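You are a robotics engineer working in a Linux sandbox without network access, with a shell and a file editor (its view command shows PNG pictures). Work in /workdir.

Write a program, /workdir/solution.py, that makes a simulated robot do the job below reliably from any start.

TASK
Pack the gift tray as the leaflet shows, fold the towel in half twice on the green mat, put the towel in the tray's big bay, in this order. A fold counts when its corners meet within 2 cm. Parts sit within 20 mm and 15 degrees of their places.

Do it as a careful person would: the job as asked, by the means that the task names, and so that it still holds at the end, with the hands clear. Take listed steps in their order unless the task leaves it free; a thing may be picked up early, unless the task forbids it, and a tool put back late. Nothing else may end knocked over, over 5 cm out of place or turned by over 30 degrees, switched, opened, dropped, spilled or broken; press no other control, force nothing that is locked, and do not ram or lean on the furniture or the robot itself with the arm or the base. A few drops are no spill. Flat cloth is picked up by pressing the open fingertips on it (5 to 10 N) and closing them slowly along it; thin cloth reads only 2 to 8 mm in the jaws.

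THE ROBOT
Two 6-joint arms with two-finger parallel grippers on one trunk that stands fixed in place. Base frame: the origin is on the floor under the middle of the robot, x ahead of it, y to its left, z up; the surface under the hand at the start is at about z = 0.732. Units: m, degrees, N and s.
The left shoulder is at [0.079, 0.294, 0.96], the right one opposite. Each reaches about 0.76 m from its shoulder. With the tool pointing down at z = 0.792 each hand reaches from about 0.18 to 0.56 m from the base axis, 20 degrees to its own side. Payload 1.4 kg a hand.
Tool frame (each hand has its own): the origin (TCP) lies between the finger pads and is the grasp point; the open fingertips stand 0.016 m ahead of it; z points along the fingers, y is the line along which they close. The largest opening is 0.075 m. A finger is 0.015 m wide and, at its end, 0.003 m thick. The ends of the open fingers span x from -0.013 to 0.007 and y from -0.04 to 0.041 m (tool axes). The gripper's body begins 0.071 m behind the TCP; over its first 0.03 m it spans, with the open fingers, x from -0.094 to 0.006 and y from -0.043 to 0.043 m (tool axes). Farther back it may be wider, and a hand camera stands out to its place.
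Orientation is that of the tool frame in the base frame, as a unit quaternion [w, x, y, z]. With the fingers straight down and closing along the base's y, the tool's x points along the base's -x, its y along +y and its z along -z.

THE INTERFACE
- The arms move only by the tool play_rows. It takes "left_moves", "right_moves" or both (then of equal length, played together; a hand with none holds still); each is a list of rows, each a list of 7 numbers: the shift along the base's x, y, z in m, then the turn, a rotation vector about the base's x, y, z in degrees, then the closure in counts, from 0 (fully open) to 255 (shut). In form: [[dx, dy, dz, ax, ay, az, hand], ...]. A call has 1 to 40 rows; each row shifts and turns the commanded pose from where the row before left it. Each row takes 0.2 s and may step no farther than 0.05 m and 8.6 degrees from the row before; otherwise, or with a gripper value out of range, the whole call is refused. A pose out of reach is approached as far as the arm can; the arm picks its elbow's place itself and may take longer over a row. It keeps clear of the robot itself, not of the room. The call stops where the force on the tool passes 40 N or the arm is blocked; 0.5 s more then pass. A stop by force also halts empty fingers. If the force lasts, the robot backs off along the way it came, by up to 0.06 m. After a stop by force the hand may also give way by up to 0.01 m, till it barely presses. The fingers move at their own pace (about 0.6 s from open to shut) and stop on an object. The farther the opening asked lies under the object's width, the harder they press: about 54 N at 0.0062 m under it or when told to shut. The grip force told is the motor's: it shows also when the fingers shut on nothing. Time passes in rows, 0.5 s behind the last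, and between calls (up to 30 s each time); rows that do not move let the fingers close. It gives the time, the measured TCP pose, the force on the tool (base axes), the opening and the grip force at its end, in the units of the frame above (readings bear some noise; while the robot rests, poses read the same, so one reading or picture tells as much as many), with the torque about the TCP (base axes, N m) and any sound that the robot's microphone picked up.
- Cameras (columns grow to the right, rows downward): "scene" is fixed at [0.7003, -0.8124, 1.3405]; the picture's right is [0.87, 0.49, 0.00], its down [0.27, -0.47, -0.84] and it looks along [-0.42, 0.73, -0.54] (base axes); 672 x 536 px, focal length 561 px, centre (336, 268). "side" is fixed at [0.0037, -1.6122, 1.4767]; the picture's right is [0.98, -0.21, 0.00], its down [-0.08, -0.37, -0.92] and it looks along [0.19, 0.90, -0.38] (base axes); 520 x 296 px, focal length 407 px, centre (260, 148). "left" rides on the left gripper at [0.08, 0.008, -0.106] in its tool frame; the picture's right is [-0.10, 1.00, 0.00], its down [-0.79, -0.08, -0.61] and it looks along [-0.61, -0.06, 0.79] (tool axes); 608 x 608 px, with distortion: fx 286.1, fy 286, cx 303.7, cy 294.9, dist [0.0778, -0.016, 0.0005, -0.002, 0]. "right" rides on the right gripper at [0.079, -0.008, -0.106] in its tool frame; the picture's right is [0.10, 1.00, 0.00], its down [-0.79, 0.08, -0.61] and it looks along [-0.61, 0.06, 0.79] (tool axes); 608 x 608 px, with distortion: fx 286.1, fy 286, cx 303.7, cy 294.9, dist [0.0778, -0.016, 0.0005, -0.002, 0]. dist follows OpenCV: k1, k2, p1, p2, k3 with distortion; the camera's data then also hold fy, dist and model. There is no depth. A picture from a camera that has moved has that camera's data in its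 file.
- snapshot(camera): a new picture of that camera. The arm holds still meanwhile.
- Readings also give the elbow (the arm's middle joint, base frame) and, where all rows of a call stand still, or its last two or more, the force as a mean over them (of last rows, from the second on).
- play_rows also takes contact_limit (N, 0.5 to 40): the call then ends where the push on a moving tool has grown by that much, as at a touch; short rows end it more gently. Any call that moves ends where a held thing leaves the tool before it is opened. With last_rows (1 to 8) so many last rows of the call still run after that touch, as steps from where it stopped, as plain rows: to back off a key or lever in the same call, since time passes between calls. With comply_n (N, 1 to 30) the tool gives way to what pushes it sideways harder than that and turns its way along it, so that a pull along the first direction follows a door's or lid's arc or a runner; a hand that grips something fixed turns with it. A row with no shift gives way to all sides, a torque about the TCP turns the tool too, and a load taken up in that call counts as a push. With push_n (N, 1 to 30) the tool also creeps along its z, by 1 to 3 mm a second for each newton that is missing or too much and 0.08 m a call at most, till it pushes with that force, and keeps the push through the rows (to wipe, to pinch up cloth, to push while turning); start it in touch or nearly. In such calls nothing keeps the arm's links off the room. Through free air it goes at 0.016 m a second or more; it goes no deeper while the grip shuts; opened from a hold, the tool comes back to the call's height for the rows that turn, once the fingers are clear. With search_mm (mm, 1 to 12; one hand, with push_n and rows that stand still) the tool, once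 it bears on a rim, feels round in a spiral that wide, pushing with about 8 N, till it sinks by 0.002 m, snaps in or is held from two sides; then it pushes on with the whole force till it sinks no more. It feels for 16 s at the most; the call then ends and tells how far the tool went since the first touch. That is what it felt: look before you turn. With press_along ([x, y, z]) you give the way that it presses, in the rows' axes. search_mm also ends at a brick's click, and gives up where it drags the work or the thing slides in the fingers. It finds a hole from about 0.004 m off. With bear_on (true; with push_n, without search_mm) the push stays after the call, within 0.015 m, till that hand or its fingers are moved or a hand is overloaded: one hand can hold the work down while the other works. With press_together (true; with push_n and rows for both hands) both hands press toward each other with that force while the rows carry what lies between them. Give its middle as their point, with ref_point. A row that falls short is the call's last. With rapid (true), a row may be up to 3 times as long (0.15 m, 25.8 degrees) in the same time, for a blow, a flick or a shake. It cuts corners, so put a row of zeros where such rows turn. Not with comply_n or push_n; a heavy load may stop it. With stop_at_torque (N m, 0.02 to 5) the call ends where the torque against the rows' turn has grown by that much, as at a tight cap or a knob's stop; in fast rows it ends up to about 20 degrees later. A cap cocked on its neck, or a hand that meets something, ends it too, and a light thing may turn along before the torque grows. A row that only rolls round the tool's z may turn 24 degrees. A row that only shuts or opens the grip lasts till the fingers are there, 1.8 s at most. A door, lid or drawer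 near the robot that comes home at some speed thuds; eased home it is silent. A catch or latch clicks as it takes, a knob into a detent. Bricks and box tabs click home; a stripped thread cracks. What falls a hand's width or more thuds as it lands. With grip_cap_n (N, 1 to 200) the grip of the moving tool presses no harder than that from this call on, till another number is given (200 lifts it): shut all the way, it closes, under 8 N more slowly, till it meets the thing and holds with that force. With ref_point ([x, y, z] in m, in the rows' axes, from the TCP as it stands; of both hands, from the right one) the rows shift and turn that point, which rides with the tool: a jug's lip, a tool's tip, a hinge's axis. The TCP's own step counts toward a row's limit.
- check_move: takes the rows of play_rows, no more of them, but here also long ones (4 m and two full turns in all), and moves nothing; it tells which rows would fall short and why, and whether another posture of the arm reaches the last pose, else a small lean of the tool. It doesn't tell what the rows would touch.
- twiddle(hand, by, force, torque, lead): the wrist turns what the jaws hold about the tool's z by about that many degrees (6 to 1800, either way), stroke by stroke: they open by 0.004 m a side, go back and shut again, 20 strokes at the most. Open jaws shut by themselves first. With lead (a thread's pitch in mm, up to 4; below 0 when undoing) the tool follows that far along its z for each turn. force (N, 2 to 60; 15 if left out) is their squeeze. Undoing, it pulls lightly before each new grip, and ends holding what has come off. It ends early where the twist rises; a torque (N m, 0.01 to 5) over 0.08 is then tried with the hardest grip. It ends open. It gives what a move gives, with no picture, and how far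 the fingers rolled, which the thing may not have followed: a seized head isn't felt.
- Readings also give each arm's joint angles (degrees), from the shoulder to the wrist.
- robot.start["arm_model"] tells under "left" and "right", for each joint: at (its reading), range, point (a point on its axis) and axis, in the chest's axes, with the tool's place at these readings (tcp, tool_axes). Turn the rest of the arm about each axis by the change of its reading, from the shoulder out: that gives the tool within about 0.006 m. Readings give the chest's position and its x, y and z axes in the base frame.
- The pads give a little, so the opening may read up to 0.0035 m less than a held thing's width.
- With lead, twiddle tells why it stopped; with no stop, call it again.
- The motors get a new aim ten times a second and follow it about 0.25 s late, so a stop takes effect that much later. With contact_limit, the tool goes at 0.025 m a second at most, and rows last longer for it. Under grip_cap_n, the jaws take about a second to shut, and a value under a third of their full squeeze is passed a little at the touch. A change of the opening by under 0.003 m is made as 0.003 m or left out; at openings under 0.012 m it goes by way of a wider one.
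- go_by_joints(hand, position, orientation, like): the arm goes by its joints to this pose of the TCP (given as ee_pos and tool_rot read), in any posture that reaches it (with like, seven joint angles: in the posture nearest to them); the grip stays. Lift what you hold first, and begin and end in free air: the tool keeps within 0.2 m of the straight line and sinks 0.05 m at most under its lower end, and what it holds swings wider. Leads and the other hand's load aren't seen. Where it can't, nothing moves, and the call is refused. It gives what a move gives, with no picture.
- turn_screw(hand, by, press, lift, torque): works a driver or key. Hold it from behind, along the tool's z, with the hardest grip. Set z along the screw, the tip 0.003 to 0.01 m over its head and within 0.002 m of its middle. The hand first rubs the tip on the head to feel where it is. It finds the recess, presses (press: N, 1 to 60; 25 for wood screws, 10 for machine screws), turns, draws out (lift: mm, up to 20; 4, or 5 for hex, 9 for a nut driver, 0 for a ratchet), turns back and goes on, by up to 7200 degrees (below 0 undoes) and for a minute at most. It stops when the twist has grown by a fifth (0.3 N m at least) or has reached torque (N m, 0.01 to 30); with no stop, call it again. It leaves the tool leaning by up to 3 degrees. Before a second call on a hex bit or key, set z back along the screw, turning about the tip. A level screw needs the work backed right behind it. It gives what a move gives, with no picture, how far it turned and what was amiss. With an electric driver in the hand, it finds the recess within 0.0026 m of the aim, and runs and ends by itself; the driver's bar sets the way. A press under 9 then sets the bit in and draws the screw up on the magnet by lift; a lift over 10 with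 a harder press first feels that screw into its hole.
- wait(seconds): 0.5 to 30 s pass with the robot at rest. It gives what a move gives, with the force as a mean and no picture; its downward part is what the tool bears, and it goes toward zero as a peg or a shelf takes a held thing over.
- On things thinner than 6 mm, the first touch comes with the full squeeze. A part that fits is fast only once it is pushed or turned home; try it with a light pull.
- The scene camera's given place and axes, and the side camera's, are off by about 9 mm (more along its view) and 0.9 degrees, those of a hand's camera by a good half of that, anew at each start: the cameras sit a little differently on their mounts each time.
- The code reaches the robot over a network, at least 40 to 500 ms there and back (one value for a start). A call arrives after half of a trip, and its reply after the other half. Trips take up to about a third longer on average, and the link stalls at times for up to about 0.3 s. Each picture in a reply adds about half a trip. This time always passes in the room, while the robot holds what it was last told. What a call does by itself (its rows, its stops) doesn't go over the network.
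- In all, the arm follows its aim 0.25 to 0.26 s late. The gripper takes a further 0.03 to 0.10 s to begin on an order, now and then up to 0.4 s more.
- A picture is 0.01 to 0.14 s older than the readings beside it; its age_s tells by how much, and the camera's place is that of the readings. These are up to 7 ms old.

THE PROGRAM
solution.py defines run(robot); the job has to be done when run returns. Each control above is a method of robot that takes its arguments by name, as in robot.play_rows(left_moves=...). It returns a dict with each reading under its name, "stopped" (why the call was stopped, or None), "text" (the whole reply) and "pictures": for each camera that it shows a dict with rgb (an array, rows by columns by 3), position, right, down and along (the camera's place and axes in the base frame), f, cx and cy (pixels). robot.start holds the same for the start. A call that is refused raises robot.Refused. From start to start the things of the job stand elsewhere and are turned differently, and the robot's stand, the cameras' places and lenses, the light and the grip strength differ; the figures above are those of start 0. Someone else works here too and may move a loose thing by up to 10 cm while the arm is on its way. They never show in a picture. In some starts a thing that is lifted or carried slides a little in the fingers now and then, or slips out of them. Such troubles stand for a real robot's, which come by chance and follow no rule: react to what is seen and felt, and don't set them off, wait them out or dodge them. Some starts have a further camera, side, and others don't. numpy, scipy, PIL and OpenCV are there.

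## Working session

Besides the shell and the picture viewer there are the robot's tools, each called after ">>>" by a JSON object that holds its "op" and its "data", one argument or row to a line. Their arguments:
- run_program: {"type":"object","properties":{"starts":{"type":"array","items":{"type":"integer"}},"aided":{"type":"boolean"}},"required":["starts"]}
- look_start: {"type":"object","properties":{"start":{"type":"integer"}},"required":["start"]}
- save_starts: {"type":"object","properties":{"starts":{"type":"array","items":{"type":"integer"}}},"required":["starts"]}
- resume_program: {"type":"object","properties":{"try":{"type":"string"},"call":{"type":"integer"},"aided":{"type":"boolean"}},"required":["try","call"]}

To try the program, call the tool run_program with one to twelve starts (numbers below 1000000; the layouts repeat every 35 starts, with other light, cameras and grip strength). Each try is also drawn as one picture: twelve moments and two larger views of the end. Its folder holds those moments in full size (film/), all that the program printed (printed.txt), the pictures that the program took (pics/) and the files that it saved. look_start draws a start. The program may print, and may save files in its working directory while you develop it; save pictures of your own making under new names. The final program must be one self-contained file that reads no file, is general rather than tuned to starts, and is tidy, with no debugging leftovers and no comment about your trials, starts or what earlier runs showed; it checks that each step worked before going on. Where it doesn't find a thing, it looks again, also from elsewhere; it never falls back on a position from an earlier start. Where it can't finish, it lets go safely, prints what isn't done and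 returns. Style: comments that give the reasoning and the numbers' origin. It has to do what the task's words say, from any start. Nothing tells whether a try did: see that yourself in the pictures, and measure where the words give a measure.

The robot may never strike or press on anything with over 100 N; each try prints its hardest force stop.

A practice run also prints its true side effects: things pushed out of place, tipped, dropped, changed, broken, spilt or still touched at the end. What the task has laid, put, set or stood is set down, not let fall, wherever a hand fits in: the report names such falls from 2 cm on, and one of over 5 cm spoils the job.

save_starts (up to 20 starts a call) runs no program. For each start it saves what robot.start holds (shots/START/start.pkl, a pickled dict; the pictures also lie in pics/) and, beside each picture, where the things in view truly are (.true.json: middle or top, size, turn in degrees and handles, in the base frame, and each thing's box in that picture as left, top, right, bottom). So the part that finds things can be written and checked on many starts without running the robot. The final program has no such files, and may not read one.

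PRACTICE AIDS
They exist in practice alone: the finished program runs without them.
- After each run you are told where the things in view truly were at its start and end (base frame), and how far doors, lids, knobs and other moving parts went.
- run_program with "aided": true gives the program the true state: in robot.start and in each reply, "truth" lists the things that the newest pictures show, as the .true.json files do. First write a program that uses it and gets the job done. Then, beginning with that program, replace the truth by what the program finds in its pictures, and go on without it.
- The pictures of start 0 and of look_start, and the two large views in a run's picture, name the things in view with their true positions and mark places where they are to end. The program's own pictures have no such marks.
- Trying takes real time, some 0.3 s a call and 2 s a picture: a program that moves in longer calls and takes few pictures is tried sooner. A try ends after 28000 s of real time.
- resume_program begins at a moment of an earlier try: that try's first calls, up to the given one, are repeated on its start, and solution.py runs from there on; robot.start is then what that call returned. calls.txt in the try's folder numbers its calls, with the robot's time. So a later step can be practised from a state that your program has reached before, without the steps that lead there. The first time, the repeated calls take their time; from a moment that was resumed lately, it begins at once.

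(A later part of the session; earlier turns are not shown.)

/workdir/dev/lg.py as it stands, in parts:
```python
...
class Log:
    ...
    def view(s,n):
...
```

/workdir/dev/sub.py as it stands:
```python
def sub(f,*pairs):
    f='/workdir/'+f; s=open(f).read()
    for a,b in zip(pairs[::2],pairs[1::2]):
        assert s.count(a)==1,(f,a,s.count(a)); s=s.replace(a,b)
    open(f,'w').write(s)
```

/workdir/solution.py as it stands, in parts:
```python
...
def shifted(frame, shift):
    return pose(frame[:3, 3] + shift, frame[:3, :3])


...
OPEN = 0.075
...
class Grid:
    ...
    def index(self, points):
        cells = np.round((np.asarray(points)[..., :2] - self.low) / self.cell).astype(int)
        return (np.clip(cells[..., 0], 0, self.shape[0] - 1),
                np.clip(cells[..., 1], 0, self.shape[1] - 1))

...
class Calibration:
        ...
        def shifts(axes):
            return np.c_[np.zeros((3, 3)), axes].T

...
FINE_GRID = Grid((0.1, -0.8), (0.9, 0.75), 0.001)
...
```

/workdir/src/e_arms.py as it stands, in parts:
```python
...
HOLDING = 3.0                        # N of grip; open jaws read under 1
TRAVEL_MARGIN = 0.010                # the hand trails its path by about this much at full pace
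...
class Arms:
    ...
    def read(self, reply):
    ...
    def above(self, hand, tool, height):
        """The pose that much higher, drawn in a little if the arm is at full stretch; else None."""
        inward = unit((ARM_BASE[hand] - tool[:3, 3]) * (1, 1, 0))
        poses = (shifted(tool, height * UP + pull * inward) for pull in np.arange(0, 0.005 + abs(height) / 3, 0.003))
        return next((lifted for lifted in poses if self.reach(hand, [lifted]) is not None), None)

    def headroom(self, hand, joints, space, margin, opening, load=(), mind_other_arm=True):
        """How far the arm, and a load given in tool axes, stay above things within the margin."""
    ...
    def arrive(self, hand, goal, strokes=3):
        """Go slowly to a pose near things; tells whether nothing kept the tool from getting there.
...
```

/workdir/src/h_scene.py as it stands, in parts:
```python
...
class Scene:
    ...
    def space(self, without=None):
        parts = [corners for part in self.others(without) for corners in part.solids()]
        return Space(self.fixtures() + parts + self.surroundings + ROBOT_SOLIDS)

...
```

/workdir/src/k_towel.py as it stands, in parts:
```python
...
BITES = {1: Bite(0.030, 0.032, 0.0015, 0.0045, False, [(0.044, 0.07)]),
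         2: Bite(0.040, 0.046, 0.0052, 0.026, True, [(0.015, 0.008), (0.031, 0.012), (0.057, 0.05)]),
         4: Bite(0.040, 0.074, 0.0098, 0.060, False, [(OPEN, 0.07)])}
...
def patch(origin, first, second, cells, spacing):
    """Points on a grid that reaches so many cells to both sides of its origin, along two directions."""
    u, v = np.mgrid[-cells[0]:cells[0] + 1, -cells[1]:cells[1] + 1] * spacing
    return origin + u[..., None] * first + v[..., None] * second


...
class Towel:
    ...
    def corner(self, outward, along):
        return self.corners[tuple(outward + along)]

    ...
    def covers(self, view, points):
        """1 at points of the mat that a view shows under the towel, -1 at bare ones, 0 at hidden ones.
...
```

```bash
cd /workdir; awk 'length>120 {print FILENAME": "FNR": "length}' src/*.py; wc -l src/*.py; cat dev/build.py
```

```text
src/e_arms.py: 93: 123
src/i_plan.py: 202: 121
src/j_pack.py: 183: 121
src/k_towel.py: 77: 129
src/k_towel.py: 123: 122
src/k_towel.py: 153: 129
src/k_towel.py: 227: 126
src/k_towel.py: 242: 127
src/k_towel.py: 347: 127
   216 src/a_geom.py
   414 src/b_calib.py
   147 src/c_parts.py
    76 src/d_space.py
   242 src/e_arms.py
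   115 src/f_survey.py
   220 src/g_sight.py
   269 src/h_scene.py
   219 src/i_plan.py
   220 src/j_pack.py
   441 src/k_towel.py
    44 src/l_job.py
  2623 total
import glob,sys
def source(upto='z'):
    return ''.join(open(f).read() for f in sorted(glob.glob('/workdir/src/[a-z]_*.py')) if f.split('/')[-1][0]<=upto)
def load(upto='z'):
    import types; m=types.ModuleType('sol'); sys.modules['sol']=m; open('/workdir/dev/_sol.py','w').write(source(upto)); exec(compile(source(upto),'/workdir/dev/_sol.py','exec'),m.__dict__); return m
if __name__=='__main__':
    s=source()
    for f in sys.argv[1:]: s+='\n'+open('/workdir/dev/'+f).read()
    open('/workdir/solution.py','w').write(s)
```

```bash
cd /workdir; cat src/k_towel.py
```

```text
# ---------------------------------------------------------------------------------------------
# The towel
# ---------------------------------------------------------------------------------------------

LAYER, LOOSE_LAYER = 0.0033, 0.006       # one layer of the towel, pressed and lying loose
OUTSIDE = 0.008          # the outer fingertip lands on the mat this far beyond the edge it pinches
LIFT = 0.020             # a pinched edge is first lifted this far
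PRESS = {"push_n": 7, "press_along": [0, 0, -1]}      # in the middle of the range that picks up flat cloth
# By the number of layers: how far from the corner the edge is pinched; the opening it takes to
# gather all the layers; the least that the jaws read when they hold them; how far beyond the
# fingertips the edge comes to lie; whether the inner fingertip stays put while the jaws shut; and
# the steps of letting go, each an opening and a rise, which leave the flap lying flat.
Bite = collections.namedtuple("Bite", "inset opening least flap pinned release")
BITES = {1: Bite(0.030, 0.032, 0.0015, 0.0045, False, [(0.044, 0.07)]),
         2: Bite(0.040, 0.046, 0.0052, 0.026, True, [(0.015, 0.008), (0.031, 0.012), (0.057, 0.05)]),
         4: Bite(0.040, 0.074, 0.0098, 0.060, False, [(OPEN, 0.07)])}
PLY_READINGS = (0.0025, 0.003)      # squeezed hard, a flat layer reads up to the first, a bunch from the second on
Hold = collections.namedtuple("Hold", "inset bunched track")      # the track: where the fingertips have been
# The towel's edges, by the way they face in its own axes. Two of them add up to a corner.
FAR, NEAR, LEFT, RIGHT = np.array([(1, 0), (-1, 0), (0, 1), (0, -1)])
CORNERS = list(itertools.product((-1, 1), repeat=2))
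HOP_STEPS = 24
BAY_MIDDLE, BAY_HALF = np.array([0.0, 0.090]), np.array([0.130, 0.090])      # the big bay, in the tray's axes


def patch(origin, first, second, cells, spacing):
    """Points on a grid that reaches so many cells to both sides of its origin, along two directions."""
    u, v = np.mgrid[-cells[0]:cells[0] + 1, -cells[1]:cells[1] + 1] * spacing
    return origin + u[..., None] * first + v[..., None] * second


def fingertips(tool):
    return carry(tool, (0, 0, FINGERTIP_Z))


def tilt_of(tool):
    return math.degrees(math.asin(-tool[2, 0]))


def steepest_first(views, point):
    """The views that look down on a point within 53 degrees of the vertical."""
    slopes = [(-unit(point - view.camera[:3, 3])[2], view) for view in views]
    return [view for slope, view in sorted(slopes, key=lambda pair: -pair[0]) if slope > 0.6]


def hop(start, end, height):
    """Tool poses that take a pinched edge over: low, so that the layer below is not dragged along."""
    length = np.linalg.norm((end - start)[:2, 3])
    return [shifted(blend(start, end, share), min(height, 1.2 * share * length, (1 - share) * length) * UP)
            for share in np.linspace(0, 1, HOP_STEPS + 1)[1:]]


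class Towel:
    """The towel on the mat: a rectangle with its x away from the robot, of one or more layers."""

    def __init__(self, scene):
        self.scene, self.arms = scene, scene.arms
        self.layers, self.half = 1, TOWEL_HALF
        self.frame, self.space, self.views, self.corners = None, None, [], {}

    def direction(self, facing):
        return self.frame[:3, :2] @ facing

    def corner(self, outward, along):
        return self.corners[tuple(outward + along)]

    # ---- Seeing it

    def covers(self, view, points):
        """1 at points of the mat that a view shows under the towel, -1 at bare ones, 0 at hidden ones.

        Glare on the table is as white as the stripes, so off the mat only blue counts.
        """
        on_mat = (np.abs(carry(inverse(self.arms.calibration.mat), points)[..., :2]) < MAT_HALF - 0.002).all(-1)
        cloth, blue = (np.float32(view.clear * (2.0 * mask - 1)) for mask in (~(view.green | view.table | view.wood), view.blue))
        # A point is under the towel only if the towel is seen above it at all heights of the pile.
        levels = [view.project(points + height * UP) for height in (0.001, self.layers * LOOSE_LAYER - 0.001)]
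        return np.min([np.where(on_mat, sample(cloth, pixels), sample(blue, pixels)) for pixels in levels], axis=0)

    def find_corner(self, views, guess, which):
        """The corner within 4 cm of a guess; None if no view shows one.

        A square of cloth with a bare border on two sides scores 1, a straight edge only 0.75.
        """
        points = patch(guess, *(self.frame[:3, :2] * which).T, (54, 54), 0.001)
        u, v = np.mgrid[-14:15, -14:15]
        inside, border = np.maximum(u, v) < 0, (np.maximum(u, v) > 0) & (np.maximum(u, v) < 7)
        for view in steepest_first(views, guess):
            covered = self.covers(view, points)
            scores = sum(cv2.filter2D(np.float32(sign * covered > 0.5), -1, part / part.sum() / 2)
                         for sign, part in ((1, inside), (-1, border)))[14:-14, 14:-14]
            if scores.max() > 0.86:
                return points[14:-14, 14:-14][scores > scores.max() - 0.005].mean(0)
        return None

    def find_edge(self, views, point, outward):
        """Where the towel ends on a line through a point, within 2 cm of it; None if no view shows it."""
        points = patch(point, self.direction(outward), np.cross(UP, self.direction(outward)), (48, 24), 0.0005)
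        for view in steepest_first(views, point):
            covered = self.covers(view, points).mean(1)
            k = covered.cumsum().argmax()
            if 8 <= k < len(covered) - 9 and covered[k - 8:k].mean() > 0.3 and covered[k + 1:k + 9].mean() < -0.3:
                return points[k:k + 2].mean((0, 1))
        return None

    def measure(self):
        """Look at the towel from above, find its rectangle, and then each of the corners."""
        self.space, self.views = self.scene.space(), []

        def look_at(spot, distance):
            self.views += filter(None, [self.scene.look_at(spot, distance, steep=True)])

        for side in (LEFT, RIGHT):
            look_at(carry(self.frame, np.r_[0.6 * side * self.half, 0]), 0.28)
        points = np.dstack([TABLE_GRID.points, np.full(TABLE_GRID.shape, MAT_Z)])
        covered = sum((self.covers(view, points) for view in self.views), np.zeros(TABLE_GRID.shape))
        covered[(np.abs(TABLE_GRID.local(self.arms.calibration.mat)) > MAT_HALF + 0.005).any(-1)] = -0.5
        x, y, yaw = find_rectangle(covered, self.half, yaw_of(self.frame) + np.arange(-30, 31, 2))
        self.frame = flat_pose(x, y, MAT_Z, yaw)
        beyond = (np.abs(TABLE_GRID.local(self.frame)) - self.half).max(-1)
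        if max(np.sum(covered[beyond < -0.012] < -0.5), np.sum(covered[beyond > 0.02] > 0.5)) > 0.03 * np.sum(beyond < 0):
            raise Trouble("the towel does not lie on the mat as it should")
        for which in CORNERS:
            guess = carry(self.frame, np.r_[which * self.half, 0])
            if self.find_corner(self.views, guess, which) is None:
                look_at(guess, 0.2)
            self.corners[which] = guess
            self.update_corner(self.views, which)

    def edge_point(self, outward, along):
        """The point of the edge that faces `outward` that is a bite's inset from the edge `along`."""
        point = self.corner(outward, along) - BITES[self.layers].inset * self.direction(along)
        found = self.find_edge(self.views, point, outward)
        return point if found is None else found

    def update_corner(self, views, which):
        """Where layers lie askew, their corner is taken to be where their outermost edges cross."""
        found = self.find_corner(views, self.corners[tuple(which)], which)
        corner = self.corners[tuple(which)] if found is None else found
        for outward, along in itertools.permutations(np.diag(which)):
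            point = corner - 0.02 * self.direction(along)
            edge = self.find_edge(views, point, outward)
            corner = corner if edge is None else corner + edge - point
        self.corners[tuple(which)] = corner

    # ---- Holding it

    def usable(self, hand, tool, opening):
        """Whether the arm can come down to this pose at the cloth."""
        path = self.arms.reach(hand, [shifted(tool, height * UP) for height in (0.0, 0.008, 0.05)], room=3.0)
        return path is not None and all(self.arms.headroom(hand, joints, self.space, margin, width) > 0 for joints, margin, width
                                        in zip(path[1:], (0.004, TRAVEL_MARGIN), (opening, OPEN)))

    def pinch_pose(self, hand, outward, along, skews):
        """The pose in which a hand pinches an edge, facing along it, and its skew.

        The hand is banked so that one fingertip is on the mat and the other on the cloth. It is
        tilted, and turned outwards by a skew, as far as the arm needs to reach.
        """
        opening, side = BITES[self.layers].opening, outward[1] * along[0] - outward[0] * along[1]
        point = self.edge_point(outward, along) + (0.001 + self.layers * LAYER / 2) * UP
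        bank = math.degrees(math.asin(self.layers * LAYER / opening))
        for skew, tilt in sorted(itertools.product(skews, range(-24, 45, 4)), key=lambda a: a[0] + 1.2 * abs(a[1] - 8)):
            closing = rot_z(-side * skew) @ self.direction(outward)
            tool = tip_pose(point + (OUTSIDE - opening / 2) * closing,
                            math.degrees(math.atan2(closing[1], closing[0])) + 90 * side, tilt, side * bank)
            # To press, the arm aims 2 cm deeper, but it will not aim its camera into its own platform.
            x, _, z = carry(tool, GRIPPER_POINTS).T
            if np.all((x > 0.153) | (z > 0.87)) and self.usable(hand, tool, opening):
                return tool, skew
        raise Trouble(f"the {hand} hand cannot reach the towel's edge")

    def gather(self, hands, outward, **options):
        """Shut the jaws step by step; tells why it stopped.

        For a pinned bite the hand follows its outer finger, so that the inner one does not draw the
        upper layer along. The steps are 4 mm, but 6 under 12 mm, where a small one may be left out.
        """
        arms, bite, poses = self.arms, BITES[self.layers], {}
        steps = np.r_[np.arange(max(arms.opening[hand] for hand in hands) - 0.004, 0.011, -0.004), 0.006, 0, 0]
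        steps = np.repeat(steps, 1 + bite.pinned)      # the hand follows a row after each step
        for hand in hands:
            way = arms.tool(hand)[:3, 1] * np.sign(arms.tool(hand)[:3, 1] @ self.direction(outward))
            changes = np.minimum(np.maximum(steps[:-1], bite.least) - arms.opening[hand], 0)
            poses[hand] = [pose(bite.pinned * change / 2 * way) for change in np.r_[0, 0, changes]]
        return arms.send(poses, dict.fromkeys(hands, steps), **options)

    def pinch(self, outward, corners, tools):
        """Gather an edge between the fingertips and lift it a little.

        Returns how each hand holds it, or None if one does not.
        """
        arms, bite, hands = self.arms, BITES[self.layers], list(tools)
        for hand in HANDS:
            if hand != hands[0]:
                arms.travel(hand, PARKED[hand], self.space)
        for hand, along in corners.items():
            arms.travel(hand, arms.reach(hand, [shifted(tools[hand], 0.05 * UP)])[0], self.space)
            planned, view = self.edge_point(outward, along), self.scene.look(hand)
            seen = self.find_edge([view], planned, outward)
            if seen is not None and np.linalg.norm(seen - planned) > 0.012:
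                return None
        arms.grip(hands, bite.opening, rows=2)
        for height in (0.008, 0.008, 0.0):
            arms.move({hand: [shifted(tool, height * UP)] for hand, tool in tools.items()}, pace=0.3)
        arms.grip(hands, bite.opening, rows=5, **PRESS)
        insets = {hand: (self.corner(outward, along) - fingertips(arms.tool(hand))) @ self.direction(along)
                  for hand, along in corners.items()}
        if self.gather(hands, outward):      # the press stays while the jaws shut, unless a stop ends it
            self.gather(hands, outward, **PRESS)
        track = {hand: [fingertips(arms.tool(hand))] for hand in hands}
        for _ in range(2):      # the first stroke may do no more than take back the press
            arms.move({hand: [shifted(arms.tool(hand), (tools[hand][2, 3] + LIFT - arms.tool(hand)[2, 3]) * UP)]
                       for hand in hands}, pace=0.3)
            for hand in hands:
                track[hand].append(fingertips(arms.tool(hand)))
        if not self.holds(hands):
            self.let_go(tools)
            return None
        bunched = {hand: np.interp(arms.opening[hand], PLY_READINGS, (0, 1)) * (arms.squeeze[hand] > 30)
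                   for hand in hands}
        return {hand: Hold(insets[hand], bunched[hand], track[hand]) for hand in hands}

    def holds(self, hands):
        return all(self.arms.opening[hand] > BITES[self.layers].least and self.arms.squeeze[hand] > HOLDING for hand in hands)

    def let_go(self, tools):
        """Lay the pinched cloth down at these poses, open the jaws slowly and rise from it."""
        arms = self.arms
        for _ in range(2):
            arms.move({hand: [tool] for hand, tool in tools.items()}, pace=0.3)
        for opening, height in BITES[self.layers].release:
            arms.grip(list(tools), opening, rows=4)
            for hand in tools:
                arms.rise(hand, height)

    def left_behind(self, view, outward, along):
        """Whether a view shows cloth still lying at a corner that should have been lifted."""
        inward = -self.direction(outward), -self.direction(along)
        return self.covers(view, patch(self.corner(outward, along) + 0.012 * sum(inward), *inward, (8, 8), 0.001)).mean() > 0.6

    # ---- Folding it

    def landing_point(self, outward, along, inset, flap):
        """Where the fingertips have to go for the corner they hold to meet the opposite one."""
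        offset = self.direction(flap * outward - inset * along)
        return self.corner(-outward, along) + offset + (0.007 + self.layers * LAYER) * UP

    def flap(self, outward, along, hold):
        """How far beyond the fingertips a held edge will come to lie.

        A single layer is gathered now more, now less. But the pinch draws it taut, so what is
        missing between the opposite edge and the fingertips is in the jaws. Half of that adds to
        the flap, and of a bunch, which unrolls, all.
        """
        bite = BITES[self.layers]
        taut = np.max((hold.track - self.corner(-outward, along)) @ self.direction(outward))
        in_jaws = np.clip(2 * np.abs(outward) @ self.half - taut, 0.006, bite.opening - 0.004)
        return bite.flap + (in_jaws * (1 + hold.bunched) / 2 if self.layers == 1 else 0)

    def landing_pose(self, hand, outward, along, start, skew, height):
        """The pose in which a hand lays the edge it has pinched on the opposite one.

        Turned over, the cloth has its skew mirrored. The hand leans so that the edge falls outwards.
        """
        side, across = outward[1] * along[0] - outward[0] * along[1], self.direction(outward)
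        point = self.landing_point(outward, along, BITES[self.layers].inset, BITES[self.layers].flap)
        heading = math.degrees(math.atan2(across[1], across[0]))
        options = itertools.product(range(-10, 50, 5), range(-40, 25, 5), range(-24, 45, 4))
        for turn, bank, tilt in sorted(options, key=lambda a: 1.5 * abs(a[0] - skew) + abs(a[1] - 15) + abs(a[2] - 8)):
            tool = tip_pose(point, heading + side * (90 + turn), tilt, -side * bank)
            if self.usable(hand, tool, 0.03) and self.arms.reach(hand, hop(start, tool, height), -1.0) is not None:
                return tool
        raise Trouble(f"the {hand} hand cannot lay the towel's edge down")

    def lies_well(self):
        """Whether the towel lies where the edge that is to be folded onto is easy to work at.

        The robot's platform lets the hands lean over the near edge only from x = 0.25 m on. The
        right end should be 3 cm inside the mat, since a fingertip that lands beside the mat catches
        on its rim, and within 0.43 m of the left shoulder, since farther out that hand cannot lean.
        """
        if self.layers == 1:
            return min(corner[0] for corner in self.corners.values()) > 0.245
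        end = self.corner(RIGHT, NEAR)
        end_y, crease_y = carry(inverse(self.arms.calibration.mat), [end, self.frame[:3, 3]])[:, 1]
        return crease_y > MAT_HALF[1] - 0.03 or (
            end_y > 0.03 - MAT_HALF[1] and np.linalg.norm((end - ARM_BASE["left"])[:2]) < 0.43)

    def draw(self, starts):
        """Pull the pinched towel along the mat till it lies well, as far as the hands can go.

        The pull is straight away from the towel's middle, so that it does not turn. The hands may
        lean away from the robot or the leaflet on the way. Returns the poses for laying the edge back.
        """
        def step_on(hand, tool):
            leans = sorted(itertools.product(range(-10, 11, 2), range(-6, 7, 2), [0]), key=np.linalg.norm)
            turned = (rotation(lean) @ tool[:3, :3] for lean in leans)
            options = (pose(fingertips(tool) + step - FINGERTIP_Z * axes[:, 2], axes) for axes in turned)
            return next((option for option in options if self.usable(hand, option, 0.03)), None)

        runs = {hand: [shifted(start, (fingertips(self.arms.tool(hand)) - fingertips(start)) * (1, 1, 0))]
                for hand, start in starts.items()}
        step = 0.01 * unit((np.mean([fingertips(run[0]) for run in runs.values()], 0) - self.frame[:3, 3]) * (1, 1, 0))
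        while not self.lies_well():
            tools = {hand: step_on(hand, run[-1]) for hand, run in runs.items()}
            if any(tool is None for tool in tools.values()):
                break
            starts, runs = tools, {hand: runs[hand] + [tool] for hand, tool in tools.items()}
            self.frame = shifted(self.frame, step)
            self.corners = {which: corner + step for which, corner in self.corners.items()}
        if min(map(len, runs.values())) > 1:
            self.arms.move({hand: [shifted(tool, LIFT * UP) for tool in run] for hand, run in runs.items()}, pace=0.2)
        return starts

    def try_to_fold(self, outward, corners, skews, height, bias):
        """One attempt at a fold. If the cloth is not held, it is laid back; tells whether it is over."""
        arms, starts, skew = self.arms, {}, {}
        for hand, along in corners.items():
            starts[hand], skew[hand] = self.pinch_pose(hand, outward, along, skews)
        holds = self.pinch(outward, corners, starts)
        if holds is None:
            return False
        starts = self.draw(starts)
        for hand, hold in holds.items():
            hold.track.append(fingertips(arms.tool(hand)))
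        ends = {hand: self.landing_pose(hand, outward, along, starts[hand], skew[hand], height)
                for hand, along in corners.items()}
        paths = {hand: hop(arms.tool(hand), ends[hand], height) for hand in corners}
        last = round(0.075 / self.half[abs(outward[1])] / 2 * HOP_STEPS)      # the steps of the last 75 mm
        arms.move({hand: path[:-last] for hand, path in paths.items()}, pace=0.4)
        # The lower layer slides on the mat as it is pinched and lifted, so see where it is now.
        shifts, lost = {}, not self.holds(corners)
        for hand, along in corners.items():
            view = self.scene.look(hand)
            self.update_corner([view], along - outward)
            lost |= self.left_behind(view, outward, along)
            landing = self.landing_point(outward, along, holds[hand].inset, self.flap(outward, along, holds[hand]))
            shifts[hand] = (landing + self.direction(bias(hand, starts[hand])) - fingertips(ends[hand])) * (1, 1, 0)
        if lost:
            arms.move({hand: hop(arms.tool(hand), starts[hand], 0.02) for hand in corners}, pace=0.4)
            self.let_go(starts)
            return False
        for hand, shift in shifts.items():
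            paths[hand] = [shifted(tool, share * shift) for tool, share in zip(paths[hand][-last:], np.linspace(0.4, 1, last))]
        arms.move(paths, pace=0.3)
        self.let_go({hand: path[-1] for hand, path in paths.items()})
        return True

    def fold(self, outward, corners, skews, height, bias):
        """Take the edge that faces `outward` over to the opposite one; each hand holds one corner."""
        for _ in range(5):
            if self.try_to_fold(outward, corners, skews, height, bias):
                break
            self.measure()
        else:
            raise Trouble("the towel could not be held")
        self.frame = shifted(self.frame, -self.direction(outward * self.half / 2))
        self.layers, self.half = 2 * self.layers, self.half * (1 - np.abs(outward) / 2)
        self.measure()

    def fold_first(self):
        """The far edge onto the near one, with both hands.

        The upper layer is laid a little to the right, as the second fold will push its left edge out
        by 16 mm on the inside of the bend. A tilted hand holds the cloth nearer its corner than its
        fingertips tell, by 0.1 mm a degree. The hands part by 5 mm to take up slack.
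        """
        def bias(hand, start):
            return 0.013 * RIGHT + 0.009 * NEAR if hand == "right" else (0.006 + 0.0001 * tilt_of(start)) * RIGHT

        self.frame = self.arms.calibration.mat
        self.measure()
        self.fold(FAR, {"right": RIGHT, "left": LEFT}, range(0, 50, 5), 0.055, bias)

    def fold_second(self):
        """The left end onto the right one, held near its loose corners."""
        self.fold(LEFT, {"left": NEAR}, [0], 0.08, lambda *_: 0.003 * RIGHT + 0.005 * NEAR)

    # ---- Putting it in the tray

    def hanging_pose(self, point, heading, pinched, lean=0):
        """The pose in which the right hand holds the towel at this point, as near to this lean as it can.

        The hand keeps the tilt it pinched with, less 3 degrees: any other would shear the layers.
        """
        options = itertools.product(range(-40, 45, 4), range(-45, 46, 5))
        for change, bank in sorted(options, key=lambda a: 2 * abs(a[0]) + abs(a[1] - lean)):
            tool = tip_pose(point, heading, tilt_of(pinched) - 3 + change, bank)
            joints = self.arms.reach("right", [tool], room=4.0)
            if joints is not None and self.arms.headroom("right", joints[0], self.space, 0.004, 0.012) > 0:
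                return tool
        raise Trouble("the right hand cannot carry the towel to the tray")

    def try_to_lift(self, tool):
        """Pinch the end with the four corners and peel it up; tells whether the towel hangs from the hand."""
        arms, spot = self.arms, self.edge_point(RIGHT, NEAR) + self.direction(0.09 * LEFT)
        peeled, hanging = (self.hanging_pose(spot + height * UP, yaw_of(self.frame), tool) for height in (0.075, 0.205))
        if self.pinch(RIGHT, {"right": NEAR}, {"right": tool}) is None:
            return False
        arms.move({"right": [peeled]}, pace=0.4)
        if self.left_behind(self.scene.look("right"), RIGHT, NEAR) or not self.holds(["right"]):
            self.let_go({"right": tool})
            return False
        arms.move({"right": [hanging]}, pace=0.5)
        return True

    def stow(self):
        """Lay the hanging towel along the big bay, its crease first, so that the corners stay together."""
        arms, tray, bite = self.arms, self.arms.calibration.tray, BITES[self.layers]
        for _ in range(4):
            pinched, _ = self.pinch_pose("right", RIGHT, NEAR, [0])
            if self.try_to_lift(pinched):
                break
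            self.measure()
        else:
            raise Trouble("the folded towel could not be held")
        # The towel hangs with its middle under the jaws, and ends with its middle in that of the bay.
        x, y = self.half[1] - bite.flap - 0.003, BAY_MIDDLE[1] - self.half[0] + bite.inset
        way = [(x - 0.125, BAY_MIDDLE[1], 0.2, 0), (x - 0.125, BAY_MIDDLE[1], 0.145, 0), (x, y, 0.028, 12)]
        over, touching, laid = (self.hanging_pose(carry(tray, point), yaw_of(tray) + 90, pinched, lean)
                                for *point, lean in way)
        arms.follow({"right": joint_line(arms.joints["right"], arms.reach("right", [over])[0])}, pace=0.5)
        arms.move({"right": pose_line(over, touching, laid)[1:]}, pace=0.3)
        self.let_go({"right": laid})
        self.check_stowed()

    def check_stowed(self):
        """The folded towel has to hide its own area of the bay's floor, and nothing of the rim."""
        tray = self.arms.calibration.tray
        view = self.scene.look_at(carry(tray, np.r_[BAY_MIDDLE, 0]), 0.28, steep=True) or self.scene.look("right")
        cells = patch(np.r_[BAY_MIDDLE, TRAY_TOP_Z - TRAY_FLOOR_Z], *np.eye(3)[:2], (53, 37), 0.0025)
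        beyond = (np.abs(cells[..., :2] - BAY_MIDDLE) - BAY_HALF).max(-1)
        pale = view.shares[..., 2] - view.shares[..., 0] > -0.03      # blue or white, unlike wood
        on_rim, inside = (sample(np.float32(mask), view.project(carry(tray, cells - drop * UP)))
                          for mask, drop in ((view.blue, 0.0), (pale, 0.014)))
        share = inside[beyond < 0].mean() * BAY_HALF.prod() / self.half.prod()
        if on_rim[beyond > 0].mean() > 0.1 or not 0.85 < share < 1.3:
            raise Trouble("the towel does not lie folded in the big bay")
```

```bash
cd /workdir; sed -n 88,97p src/e_arms.py; echo ----; sed -n 198,205p src/i_plan.py; echo ---; sed -n 179,186p src/j_pack.py
```

```text
        """
        from_start = np.abs(path - path[0]).max(1)
        from_ends = np.minimum(from_start, np.abs(path - path[-1]).max(1))
        for k in np.argsort(np.arange(len(path)) % 5, kind="stable"):     # coarse first
            margin = TRAVEL_MARGIN if from_ends[k] > 6 else 0.0
            if from_ends[k] > 1 and self.headroom(hand, path[k], space, margin, opening, load, from_start[k] > 8) < margin:
                return False
        return True

    def send(self, poses, openings, **options):
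----
            usable = (np.ptp(around, axis=1) < 0.004) & (around.min(1) > 0.015) & (around.max(1) < 0.036)
            spots[:, 2] = ground + around.max(1)
            aside = np.abs(aside) + np.abs(ahead - part.radius / 4)       # drawn from behind, it would turn
        else:
            usable = (around.max(1) < 0.002) & (space.heights[FINE_GRID.index(spots + 0.015 * forward)] > ground + 0.008)
            spots[:, 2] = ground + 0.008
        return spots[usable], np.abs(aside[usable]) / part.radius * 10

---
    arms, planned = scene.arms, part.pose
    scene.go(hand, arms.reach(hand, [arms.above(hand, tool, HOVER)])[0], 0.0)
    if scene.recheck(part, scene.look(hand)) and part.is_near(planned, 0.008, 6):
        tool = shifted(tool, (part.pose - planned)[:3, 3])
        if all(end is not None and arms.arrive(hand, end) for end in (arms.above(hand, tool, z) for z in (0.03, 0.002))):
            press = dict(push_n=4, press_along=[0, 0, -1]) if part.soft else {}
            arms.grip([hand], 0.0, rows=5, **press)
            arms.move({hand: [shifted(arms.tool(hand), shift)]}, pace=0.12, **press)
```

```bash
cd /workdir/dev; PYTHONPATH=. python3 - <<'EOF'
from sub import sub
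sub('src/e_arms.py',
"""            if from_ends[k] > 1 and self.headroom(hand, path[k], space, margin, opening, load, from_start[k] > 8) < margin:
                return False
""",
"""            if from_ends[k] <= 1:
                continue
            if self.headroom(hand, path[k], space, margin, opening, load, from_start[k] > 8) < margin:
                return False
""")
sub('src/i_plan.py',
"""            usable = (around.max(1) < 0.002) & (space.heights[FINE_GRID.index(spots + 0.015 * forward)] > ground + 0.008)
""",
"""            in_front = space.heights[FINE_GRID.index(spots + 0.015 * forward)]
            usable = (around.max(1) < 0.002) & (in_front > ground + 0.008)
""")
sub('src/j_pack.py',
"""        if all(end is not None and arms.arrive(hand, end) for end in (arms.above(hand, tool, z) for z in (0.03, 0.002))):
""",
"""        stops = (arms.above(hand, tool, height) for height in (0.03, 0.002))
        if all(stop is not None and arms.arrive(hand, stop) for stop in stops):
""")
sub('src/k_towel.py',
"""        cloth, blue = (np.float32(view.clear * (2.0 * mask - 1)) for mask in (~(view.green | view.table | view.wood), view.blue))
""",
"""        cloth, blue = (np.float32(view.clear * (2.0 * mask - 1))
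                       for mask in (~(view.green | view.table | view.wood), view.blue))
""",
"""        if max(np.sum(covered[beyond < -0.012] < -0.5), np.sum(covered[beyond > 0.02] > 0.5)) > 0.03 * np.sum(beyond < 0):
""",
"""        missing, astray = np.sum(covered[beyond < -0.012] < -0.5), np.sum(covered[beyond > 0.02] > 0.5)
        if max(missing, astray) > 0.03 * np.sum(beyond < 0):
""",
"""        return path is not None and all(self.arms.headroom(hand, joints, self.space, margin, width) > 0 for joints, margin, width
                                        in zip(path[1:], (0.004, TRAVEL_MARGIN), (opening, OPEN)))
""",
"""        return path is not None and all(
            self.arms.headroom(hand, joints, self.space, margin, width) > 0
            for joints, margin, width in zip(path[1:], (0.004, TRAVEL_MARGIN), (opening, OPEN)))
""",
"""        return all(self.arms.opening[hand] > BITES[self.layers].least and self.arms.squeeze[hand] > HOLDING for hand in hands)
""",
"""        least = BITES[self.layers].least
        return all(self.arms.opening[hand] > least and self.arms.squeeze[hand] > HOLDING for hand in hands)
""",
"""        return self.covers(view, patch(self.corner(outward, along) + 0.012 * sum(inward), *inward, (8, 8), 0.001)).mean() > 0.6
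""",
"""        points = patch(self.corner(outward, along) + 0.012 * sum(inward), *inward, (8, 8), 0.001)
        return self.covers(view, points).mean() > 0.6
""",
"""        for hand, shift in shifts.items():
            paths[hand] = [shifted(tool, share * shift) for tool, share in zip(paths[hand][-last:], np.linspace(0.4, 1, last))]
""",
"""        shares = np.linspace(0.4, 1, last)
        for hand, shift in shifts.items():
            paths[hand] = [shifted(tool, share * shift) for tool, share in zip(paths[hand][-last:], shares)]
""")
EOF
cd /workdir; awk 'length>120 {print FILENAME": "FNR": "length}' src/*.py; python3 dev/build.py aid.py spy.py e12.py e17.py e22.py; python3 -c "import ast;ast.parse(open('solution.py').read())"; cp -r src src_044; cat src/l_job.py; cat src/h_scene.py
```

```text
# ---------------------------------------------------------------------------------------------
# The job
# ---------------------------------------------------------------------------------------------

def check_tray(scene):
    """Look over the packed parts, since one may have pushed another, and set right what is amiss."""
    for _ in range(3):
        view = scene.look_at(carry(scene.arms.calibration.tray, (0.02, -0.09, 0)), 0.28, steep=True)
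        if view is None or all(scene.recheck(part, view) and scene.is_packed(part) for part in scene.parts):
            return
        for part in scene.parts:
            pack(scene, part)


def withdraw(scene):
    """Set down what a hand still holds, and take both hands well clear."""
    arms, space = scene.arms, scene.space()
    for hand in HANDS:
        with contextlib.suppress(Trouble, arms.robot.Refused):
            if arms.squeeze[hand] > HOLDING:
                arms.rise(hand, 0.015 - space.headroom(carry(arms.tool(hand), hand_points(OPEN)), 0.0), pace=0.2)
                arms.grip([hand], OPEN, rows=4)
            if arms.tool(hand)[2, 3] < SAFE_Z - 0.01:
                arms.rise(hand, SAFE_Z - arms.tool(hand)[2, 3])
            arms.travel(hand, PARKED[hand], space)


def run(robot):
    scene = Scene(Arms(robot))
    towel = Towel(scene)
    steps = [("finding the things", scene.explore)]
    steps += [(f"packing the {part.name}", functools.partial(pack, scene, part)) for part in scene.parts]
    steps += [("checking the tray", functools.partial(check_tray, scene)), ("the first fold", towel.fold_first),
              ("the second fold", towel.fold_second), ("putting the towel in the big bay", towel.stow)]
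    try:
        while steps:
            steps[0][1]()
            steps.pop(0)
    except (Trouble, robot.Refused) as trouble:
        print(f"Stopped because {trouble}. Not done: {', '.join(name for name, _ in steps)}.")
    finally:
        withdraw(scene)


# ---------------------------------------------------------------------------------------------
# Keeping track of the parts
# ---------------------------------------------------------------------------------------------

Match = collections.namedtuple("Match", "score pose quality seen")
# How far (m, degrees) a part may plausibly be from where it is expected, along and about x, y, z.
STANDING = (0.02, 0.02, 0, 0, 0, 20)
LEANING = (0.02, 0.02, 0.01, 15, 15, 20)
IN_JAWS = (0.008, 0.001, 0.008, 1.5, 8, 1.5)      # in tool axes: it slides and turns between the pads
GOOD_MATCH = 0.2         # mean evidence under a silhouette: about 0.3 to 1 on the part, under 0 beside it
SAFE_Z = 0.835           # with the TCP this high, the fingertips clear the tallest part
SIGHT_LINE = rot_y(-15)[:, 2]       # in tool axes: from the camera, well clear of the fingertips


class Scene:
    """Where things are, and how to look at them."""

    def __init__(self, arms):
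        self.arms = arms
        self.parts = make_parts()
        self.surroundings, self.stripes = [], []

    def fixtures(self):
        calibration = self.arms.calibration
        solids = [carry(calibration.tray, corners) for corners in TRAY_SOLIDS]
        solids.append(carry(calibration.mat, box_corners((*-MAT_HALF, -0.002), (*MAT_HALF, 0))))
        solids.append(carry(calibration.mat, box_corners((*-TOWEL_HALF, 0), (*TOWEL_HALF, TOWEL_Z - MAT_Z))))
        return solids

    def others(self, part):
        return [other for other in self.parts if other is not part and other.pose is not None]

    def space(self, without=None):
        parts = [corners for part in self.others(without) for corners in part.solids()]
        return Space(self.fixtures() + parts + self.surroundings + ROBOT_SOLIDS)

    def backdrop(self, without=None):
        """What the cameras see around a part, from back to front."""
        calibration = self.arms.calibration
        solids = [Solid(carry(calibration.mat, TABLE_CLOUD), "table")]
        solids += [Solid(carry(calibration.mat, MAT_CLOUD), "mat", "cloth")]
        solids += [Solid(points, "mat", "cloth", "stripe") for points in self.stripes]
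        solids += [Solid(carry(calibration.tray, cloud), "wood") for cloud in TRAY_CLOUDS]
        solids += [Solid(corners) for corners in self.surroundings[::2]]     # leaflet, neighbours: any colour
        for part in self.others(without):
            solids += [Solid(corners, colour) for corners, (colour, _) in zip(part.solids(), part.pieces)]
        return solids

    def in_tray(self, frame):
        return (np.abs(carry(inverse(self.arms.calibration.tray), frame[:3, 3])[:2]) < TRAY_HALF).all()

    def is_packed(self, part):
        """Within 13 mm and 10 degrees of its place: the task's 20 and 15, less the eyes' error."""
        place = self.arms.calibration.tray @ flat_pose(*part.place, 0, part.turns[0])
        return (part.pose is not None and part.is_near(place, 0.013, 10)
                and abs(part.pose[2, 3] - TRAY_FLOOR_Z) < 0.006)

    def rested(self, part, frame):
        """This pose, lowered or raised till the part stands on what is under its middle."""
        on_mat = np.abs(carry(inverse(self.arms.calibration.mat) @ frame, part.middle)[:2])
        ground = (TRAY_FLOOR_Z if self.in_tray(frame) else TOWEL_Z if (on_mat < TOWEL_HALF).all()
                  else MAT_Z if (on_mat < MAT_HALF).all() else TABLE_Z)
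        return shifted(frame, (ground - carry(frame, part.corners)[:, 2].min()) * UP)

    # ---- Taking pictures

    def go(self, hand, joints, opening=OPEN):
        """Take one hand to these joint angles, the other having got out of its way."""
        space = self.space()
        for other in HANDS:
            if other != hand:
                self.arms.travel(other, PARKED[other], space)
        self.arms.travel(hand, joints, space, opening)

    def look(self, hand):
        """A picture. It refines the calibration and, unless too close, shows whether the tray has been moved."""
        view = self.arms.picture(hand)
        if self.mat_seems_moved(view) or self.tray_seems_moved(view):
            # A picture is older than its readings, so the arm may still have been swinging in it.
            self.arms.rest()
            view = self.arms.picture(hand)
            if self.tray_seems_moved(view):
                self.follow_tray(view)
        self.arms.calibration.refine([view], (3, 2, 1, 1))
        return view

    def mat_seems_moved(self, view):
        """Whether the mat's outline is off by twice the 3 mm that the calibration may leave."""
        misses = np.abs(self.arms.calibration.misses(view, view.fixture_edges())[0])
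        return len(misses) > 20 and np.median(misses) / view.focus[0] * (view.camera[2, 3] - MAT_Z) > 0.006

    def tray_seems_moved(self, view):
        place = self.arms.calibration.place(Calibration.TRAY)
        return view.camera[2, 3] > TRAY_TOP_Z + 0.12 and tray_misfit(view, place) > 0.15

    def follow_tray(self, view):
        """Find the tray anew, if this view leaves no doubt where it is; what is in it goes along."""
        calibration = self.arms.calibration
        before, packed = calibration.tray, [part for part in self.others(None) if self.in_tray(part.pose)]
        trial = copy.deepcopy(calibration)
        trial.reset(Calibration.TRAY, rough_tray([view]), np.diag([20, 20, 4]) ** 2)
        trial.refine([view], COARSE_TO_FINE)
        settled = np.diag(trial.covariance)[Calibration.TRAY].max() < 10 ** 2      # one edge alone leaves it at 20 mm
        if settled and tray_misfit(view, trial.place(Calibration.TRAY)) < 0.05 and gap(before, trial.tray)[0] < 0.12:
            calibration.state, calibration.covariance = trial.state, trial.covariance
            for part in packed:
                part.pose = calibration.tray @ inverse(before) @ part.pose

    def look_at(self, target, distance=0.24, unlike=None, steep=False):
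        """A picture of a point from well above it; if asked, from straight above or unlike a given view."""
        arms, space, options = self.arms, self.space(), []
        for hand, heading, tilt, extra in itertools.product(HANDS, range(0, 360, 20), (-15, 0, 15, 30), (0, 0.08)):
            axes = tool_axes(heading, tilt)
            ray = axes @ SIGHT_LINE
            tool = pose(target - (distance + extra) * ray - axes @ nominal_mount(hand)[:3, 3], axes)
            joints = arms.calibration.rough_joints(hand, tool)
            if joint_room(joints) > 4 and tool[2, 3] > SAFE_Z:
                cost = 20 / joint_room(joints) + (joints[5] / 70) ** 2 + ((tilt - 5) / 25) ** 2
                cost += np.abs(joints - arms.joints[hand]).max() / 100 + 40 * extra
                cost += 10 * steep * np.linalg.norm(ray[:2])
                if unlike is not None:
                    cost -= 8 * min(np.linalg.norm(ray - unit(target - unlike.camera[:3, 3])), 0.8)
                options.append((cost, hand, joints, target - np.linspace(0.1, distance)[:, None] * ray))
        for _, hand, joints, sight in sorted(options, key=lambda option: option[0]):
            if (space.headroom(sight, 0.0) > 0 and arms.headroom(hand, joints, space, 0.015, OPEN) > 0.015
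                    and arms.route(hand, joints, space, OPEN) is not None):
                self.go(hand, joints)
                return self.look(hand)
        return None

    # ---- Finding parts in them

    def match(self, part, frame, views, solids, spreads=STANDING, axes=np.eye(3)):
        """The pose near this one that fits the views best, and how well it does."""
        for _ in range(3):
            screens = [facing_screen(view, part, frame, solids) for view in views]
            before, (frame, score) = frame, polish(part, frame, screens, axes, spreads)
            if part.round:      # a turn about its own axis cannot be seen
                frame = frame @ flat_pose(0, 0, 0, -yaw_of(inverse(before) @ frame))
            if gap(before, frame)[0] < 0.008:
                break
        areas = np.array([screen.areas(part, frame) for screen in screens]) + 1e-9
        return Match(score, frame, score / areas[:, 0].sum(), (areas[:, 0] / areas[:, 1]).max())

    def in_jaws(self, part, held, squeeze, view):
        """The pose in the tool frame of a part that was held like this, squeezed to this share."""
        squeezed, solids = view.tool @ np.diag([1, squeeze, 1, 1]) @ held, self.backdrop(part)
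        match, sunk = (self.match(part, shifted(squeezed, -depth * UP), [view], solids, IN_JAWS, view.tool[:3, :3])
                       for depth in (0.0, 0.016))
        # Having slid far down is the less likely, so it has to fit better by a fifth.
        screen, depth = facing_screen(view, part, squeezed, solids), carry(squeezed - sunk.pose, part.middle)[2]
        if depth > 0.012 and screen.score(part, sunk.pose) > 1.2 * abs(screen.score(part, match.pose)):
            match = sunk
        elif match.quality < 0.45:      # too little of it shows to tell
            return held
        return inverse(view.tool) @ match.pose @ np.linalg.inv(squeezed) @ view.tool @ held

    def match_anyhow(self, part, views, spot, solids, attitudes):
        """The best match near a spot, with the part turned in any way about the vertical."""
        matches = []
        for attitude, first in itertools.product(attitudes, (0, 180)):      # heel and toe look much alike
            turns = [rot_z(first + yaw) @ attitude for yaw in range(0, 180, 10)]
            frames = [self.rested(part, pose(spot - turn @ part.middle, turn)) for turn in turns]
            best = sweep(part, views, frames, solids)
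            matches.append(self.match(part, self.rested(part, best), views, solids))
        # Fallen over is the less likely, so it has to fit better by a twentieth.
        return max(matches, key=lambda match: match.score * (1.05 if match.pose[2, 2] > 0.9 else 1))

    def find(self, part, views, around, reach, attitudes=(np.eye(3),)):
        """The best match within reach of a point; None if there is no good one."""
        solids, matches = self.backdrop(part), []
        middle = np.r_[around[:2], TABLE_Z + part.middle[2]]
        for spot in likely_spots(part, views, middle, reach, solids)[:3]:
            near = [view for view in sorted(views, key=lambda view: -view.shows(spot))[:4] if view.shows(spot)]
            if near:
                matches.append(self.match_anyhow(part, near, spot, solids, attitudes))
        matches = [match for match in matches if match.quality > GOOD_MATCH and match.seen > 0.4]
        return max(matches, key=lambda match: match.quality, default=None)

    def examine(self, part, spot, view):
        """Add a view of a spot from another side; tells whether the part is there, however it lies."""
        views = [view, self.look_at(spot, unlike=view) or view]
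        flat = self.find(part, views, spot, 0.04, [np.eye(3)] + part.topples)
        if flat:
            part.pose = self.flat_or_leaning(part, flat, views)
        return bool(flat)

    def flat_or_leaning(self, part, flat, views):
        """Two views tell whether a part that matches lying flat does so, or leans on something."""
        leaning = self.match(part, flat.pose, views, self.backdrop(part), LEANING)
        raised = carry(leaning.pose, part.middle)[2] - carry(flat.pose, part.middle)[2]
        return leaning.pose if raised > 0.004 and leaning.score > 1.03 * flat.score else flat.pose

    def inspect(self, part, view):
        """Add a view from another side to see how a part has come to rest."""
        views = [view, self.look_at(carry(part.pose, part.middle), unlike=view) or view]
        part.pose = self.flat_or_leaning(part, self.match(part, part.pose, views, self.backdrop(part)), views)

    def search(self, part):
        """Look for a part in more and more places, beginning where it was last."""
        calibration = self.arms.calibration
        for hand in HANDS:      # nothing low may move while it is not known where the part is
            if self.arms.tool(hand)[2, 3] < SAFE_Z - 0.01:
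                self.arms.rise(hand, SAFE_Z - self.arms.tool(hand)[2, 3])
        spots = [carry(calibration.mat, (x, y, 0.015))
                 for y in (0.41, 0.27, 0.08, -0.12, -0.33, -0.52) for x in (-0.08, 0.08, 0.24 if y > 0.2 else 0)]
        if part.hint is not None:
            spots.sort(key=lambda spot: np.linalg.norm(spot - part.hint))
            spots.insert(0, np.r_[part.hint[:2], spots[0][2]])
        for spot in spots:
            view = self.look_at(spot, 0.28)
            match = view and self.find(part, [view], spot, 0.16, [np.eye(3)] + part.topples)
            spot = match and carry(match.pose, part.middle)
            if match and self.examine(part, spot, view if view.shows(spot) > 3.5 else self.look_at(spot) or view):
                if part.hint is not None and np.linalg.norm(carry(part.pose, part.middle) - part.hint) < 0.01:
                    part.false_alarms += 1
                return
        raise Trouble(f"the {part.name} was not found")

    def recheck(self, part, view):
        """Update a part from a close view. Tells whether it and its neighbours are still there."""
        match = self.match(part, part.pose, [view], self.backdrop(part))
        if match.quality < GOOD_MATCH or gap(part.pose, match.pose)[0] > 0.015:
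            part.lose()
            return False
        part.pose = match.pose
        for other in self.others(part):
            middle = carry(other.pose, other.middle)
            if other.false_alarms < 2 and view.shows(middle) > 3 and gap(other.pose, part.pose)[0] < 0.2:
                match = self.match(other, other.pose, [view], self.backdrop(other))
                if match.seen > 0.6 and (match.quality < GOOD_MATCH or gap(other.pose, match.pose)[0] > 0.015):
                    other.lose()
                    return False
        return True

    def tell_slides_apart(self, views):
        """Read LEFT and RIGHT on the heels, from nearer if need be, and name the slides by that."""
        slides, lead = self.parts[:2], 0.0
        for attempt in range(3):
            for slide, sign in zip(slides, (1, -1)):
                heel = carry(slide.pose, WORD_MIDDLE)
                if attempt:
                    views = [self.look_at(heel, 0.2, views[-1] if attempt > 1 else None) or views[-1]]
                # A word that is there correlates by 0.45 to 0.9, anything else by 0.33 at most.
                scores = [read_heel(view, slide.pose) for view in views if view.shows(heel)]
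                lead += sum(sign * (left - right) for left, right in scores if max(left, right) > 0.45)
            if abs(lead) > 0.4:
                break
        if abs(lead) < 0.2:
            raise Trouble("the left slide cannot be told from the right one")
        if lead < 0:
            slides[0].pose, slides[1].pose = slides[1].pose, slides[0].pose

    def explore(self):
        """Calibrate, and find everything. The parts are expected to the left of the mat."""
        views = survey(self.arms)
        calibration = self.arms.calibration
        self.surroundings = find_surroundings(views, calibration)
        self.stripes = find_stripes(views, calibration)
        for part in sorted(self.parts, key=lambda part: -part.radius):      # large ones hide small ones
            match = self.find(part, views, carry(calibration.mat, (0.08, 0.28, 0)), 0.28)
            if match and match.quality > 0.55:
                part.pose = match.pose
            else:
                part.hint = match and carry(match.pose, part.middle)
                self.search(part)
        self.tell_slides_apart(views)
```

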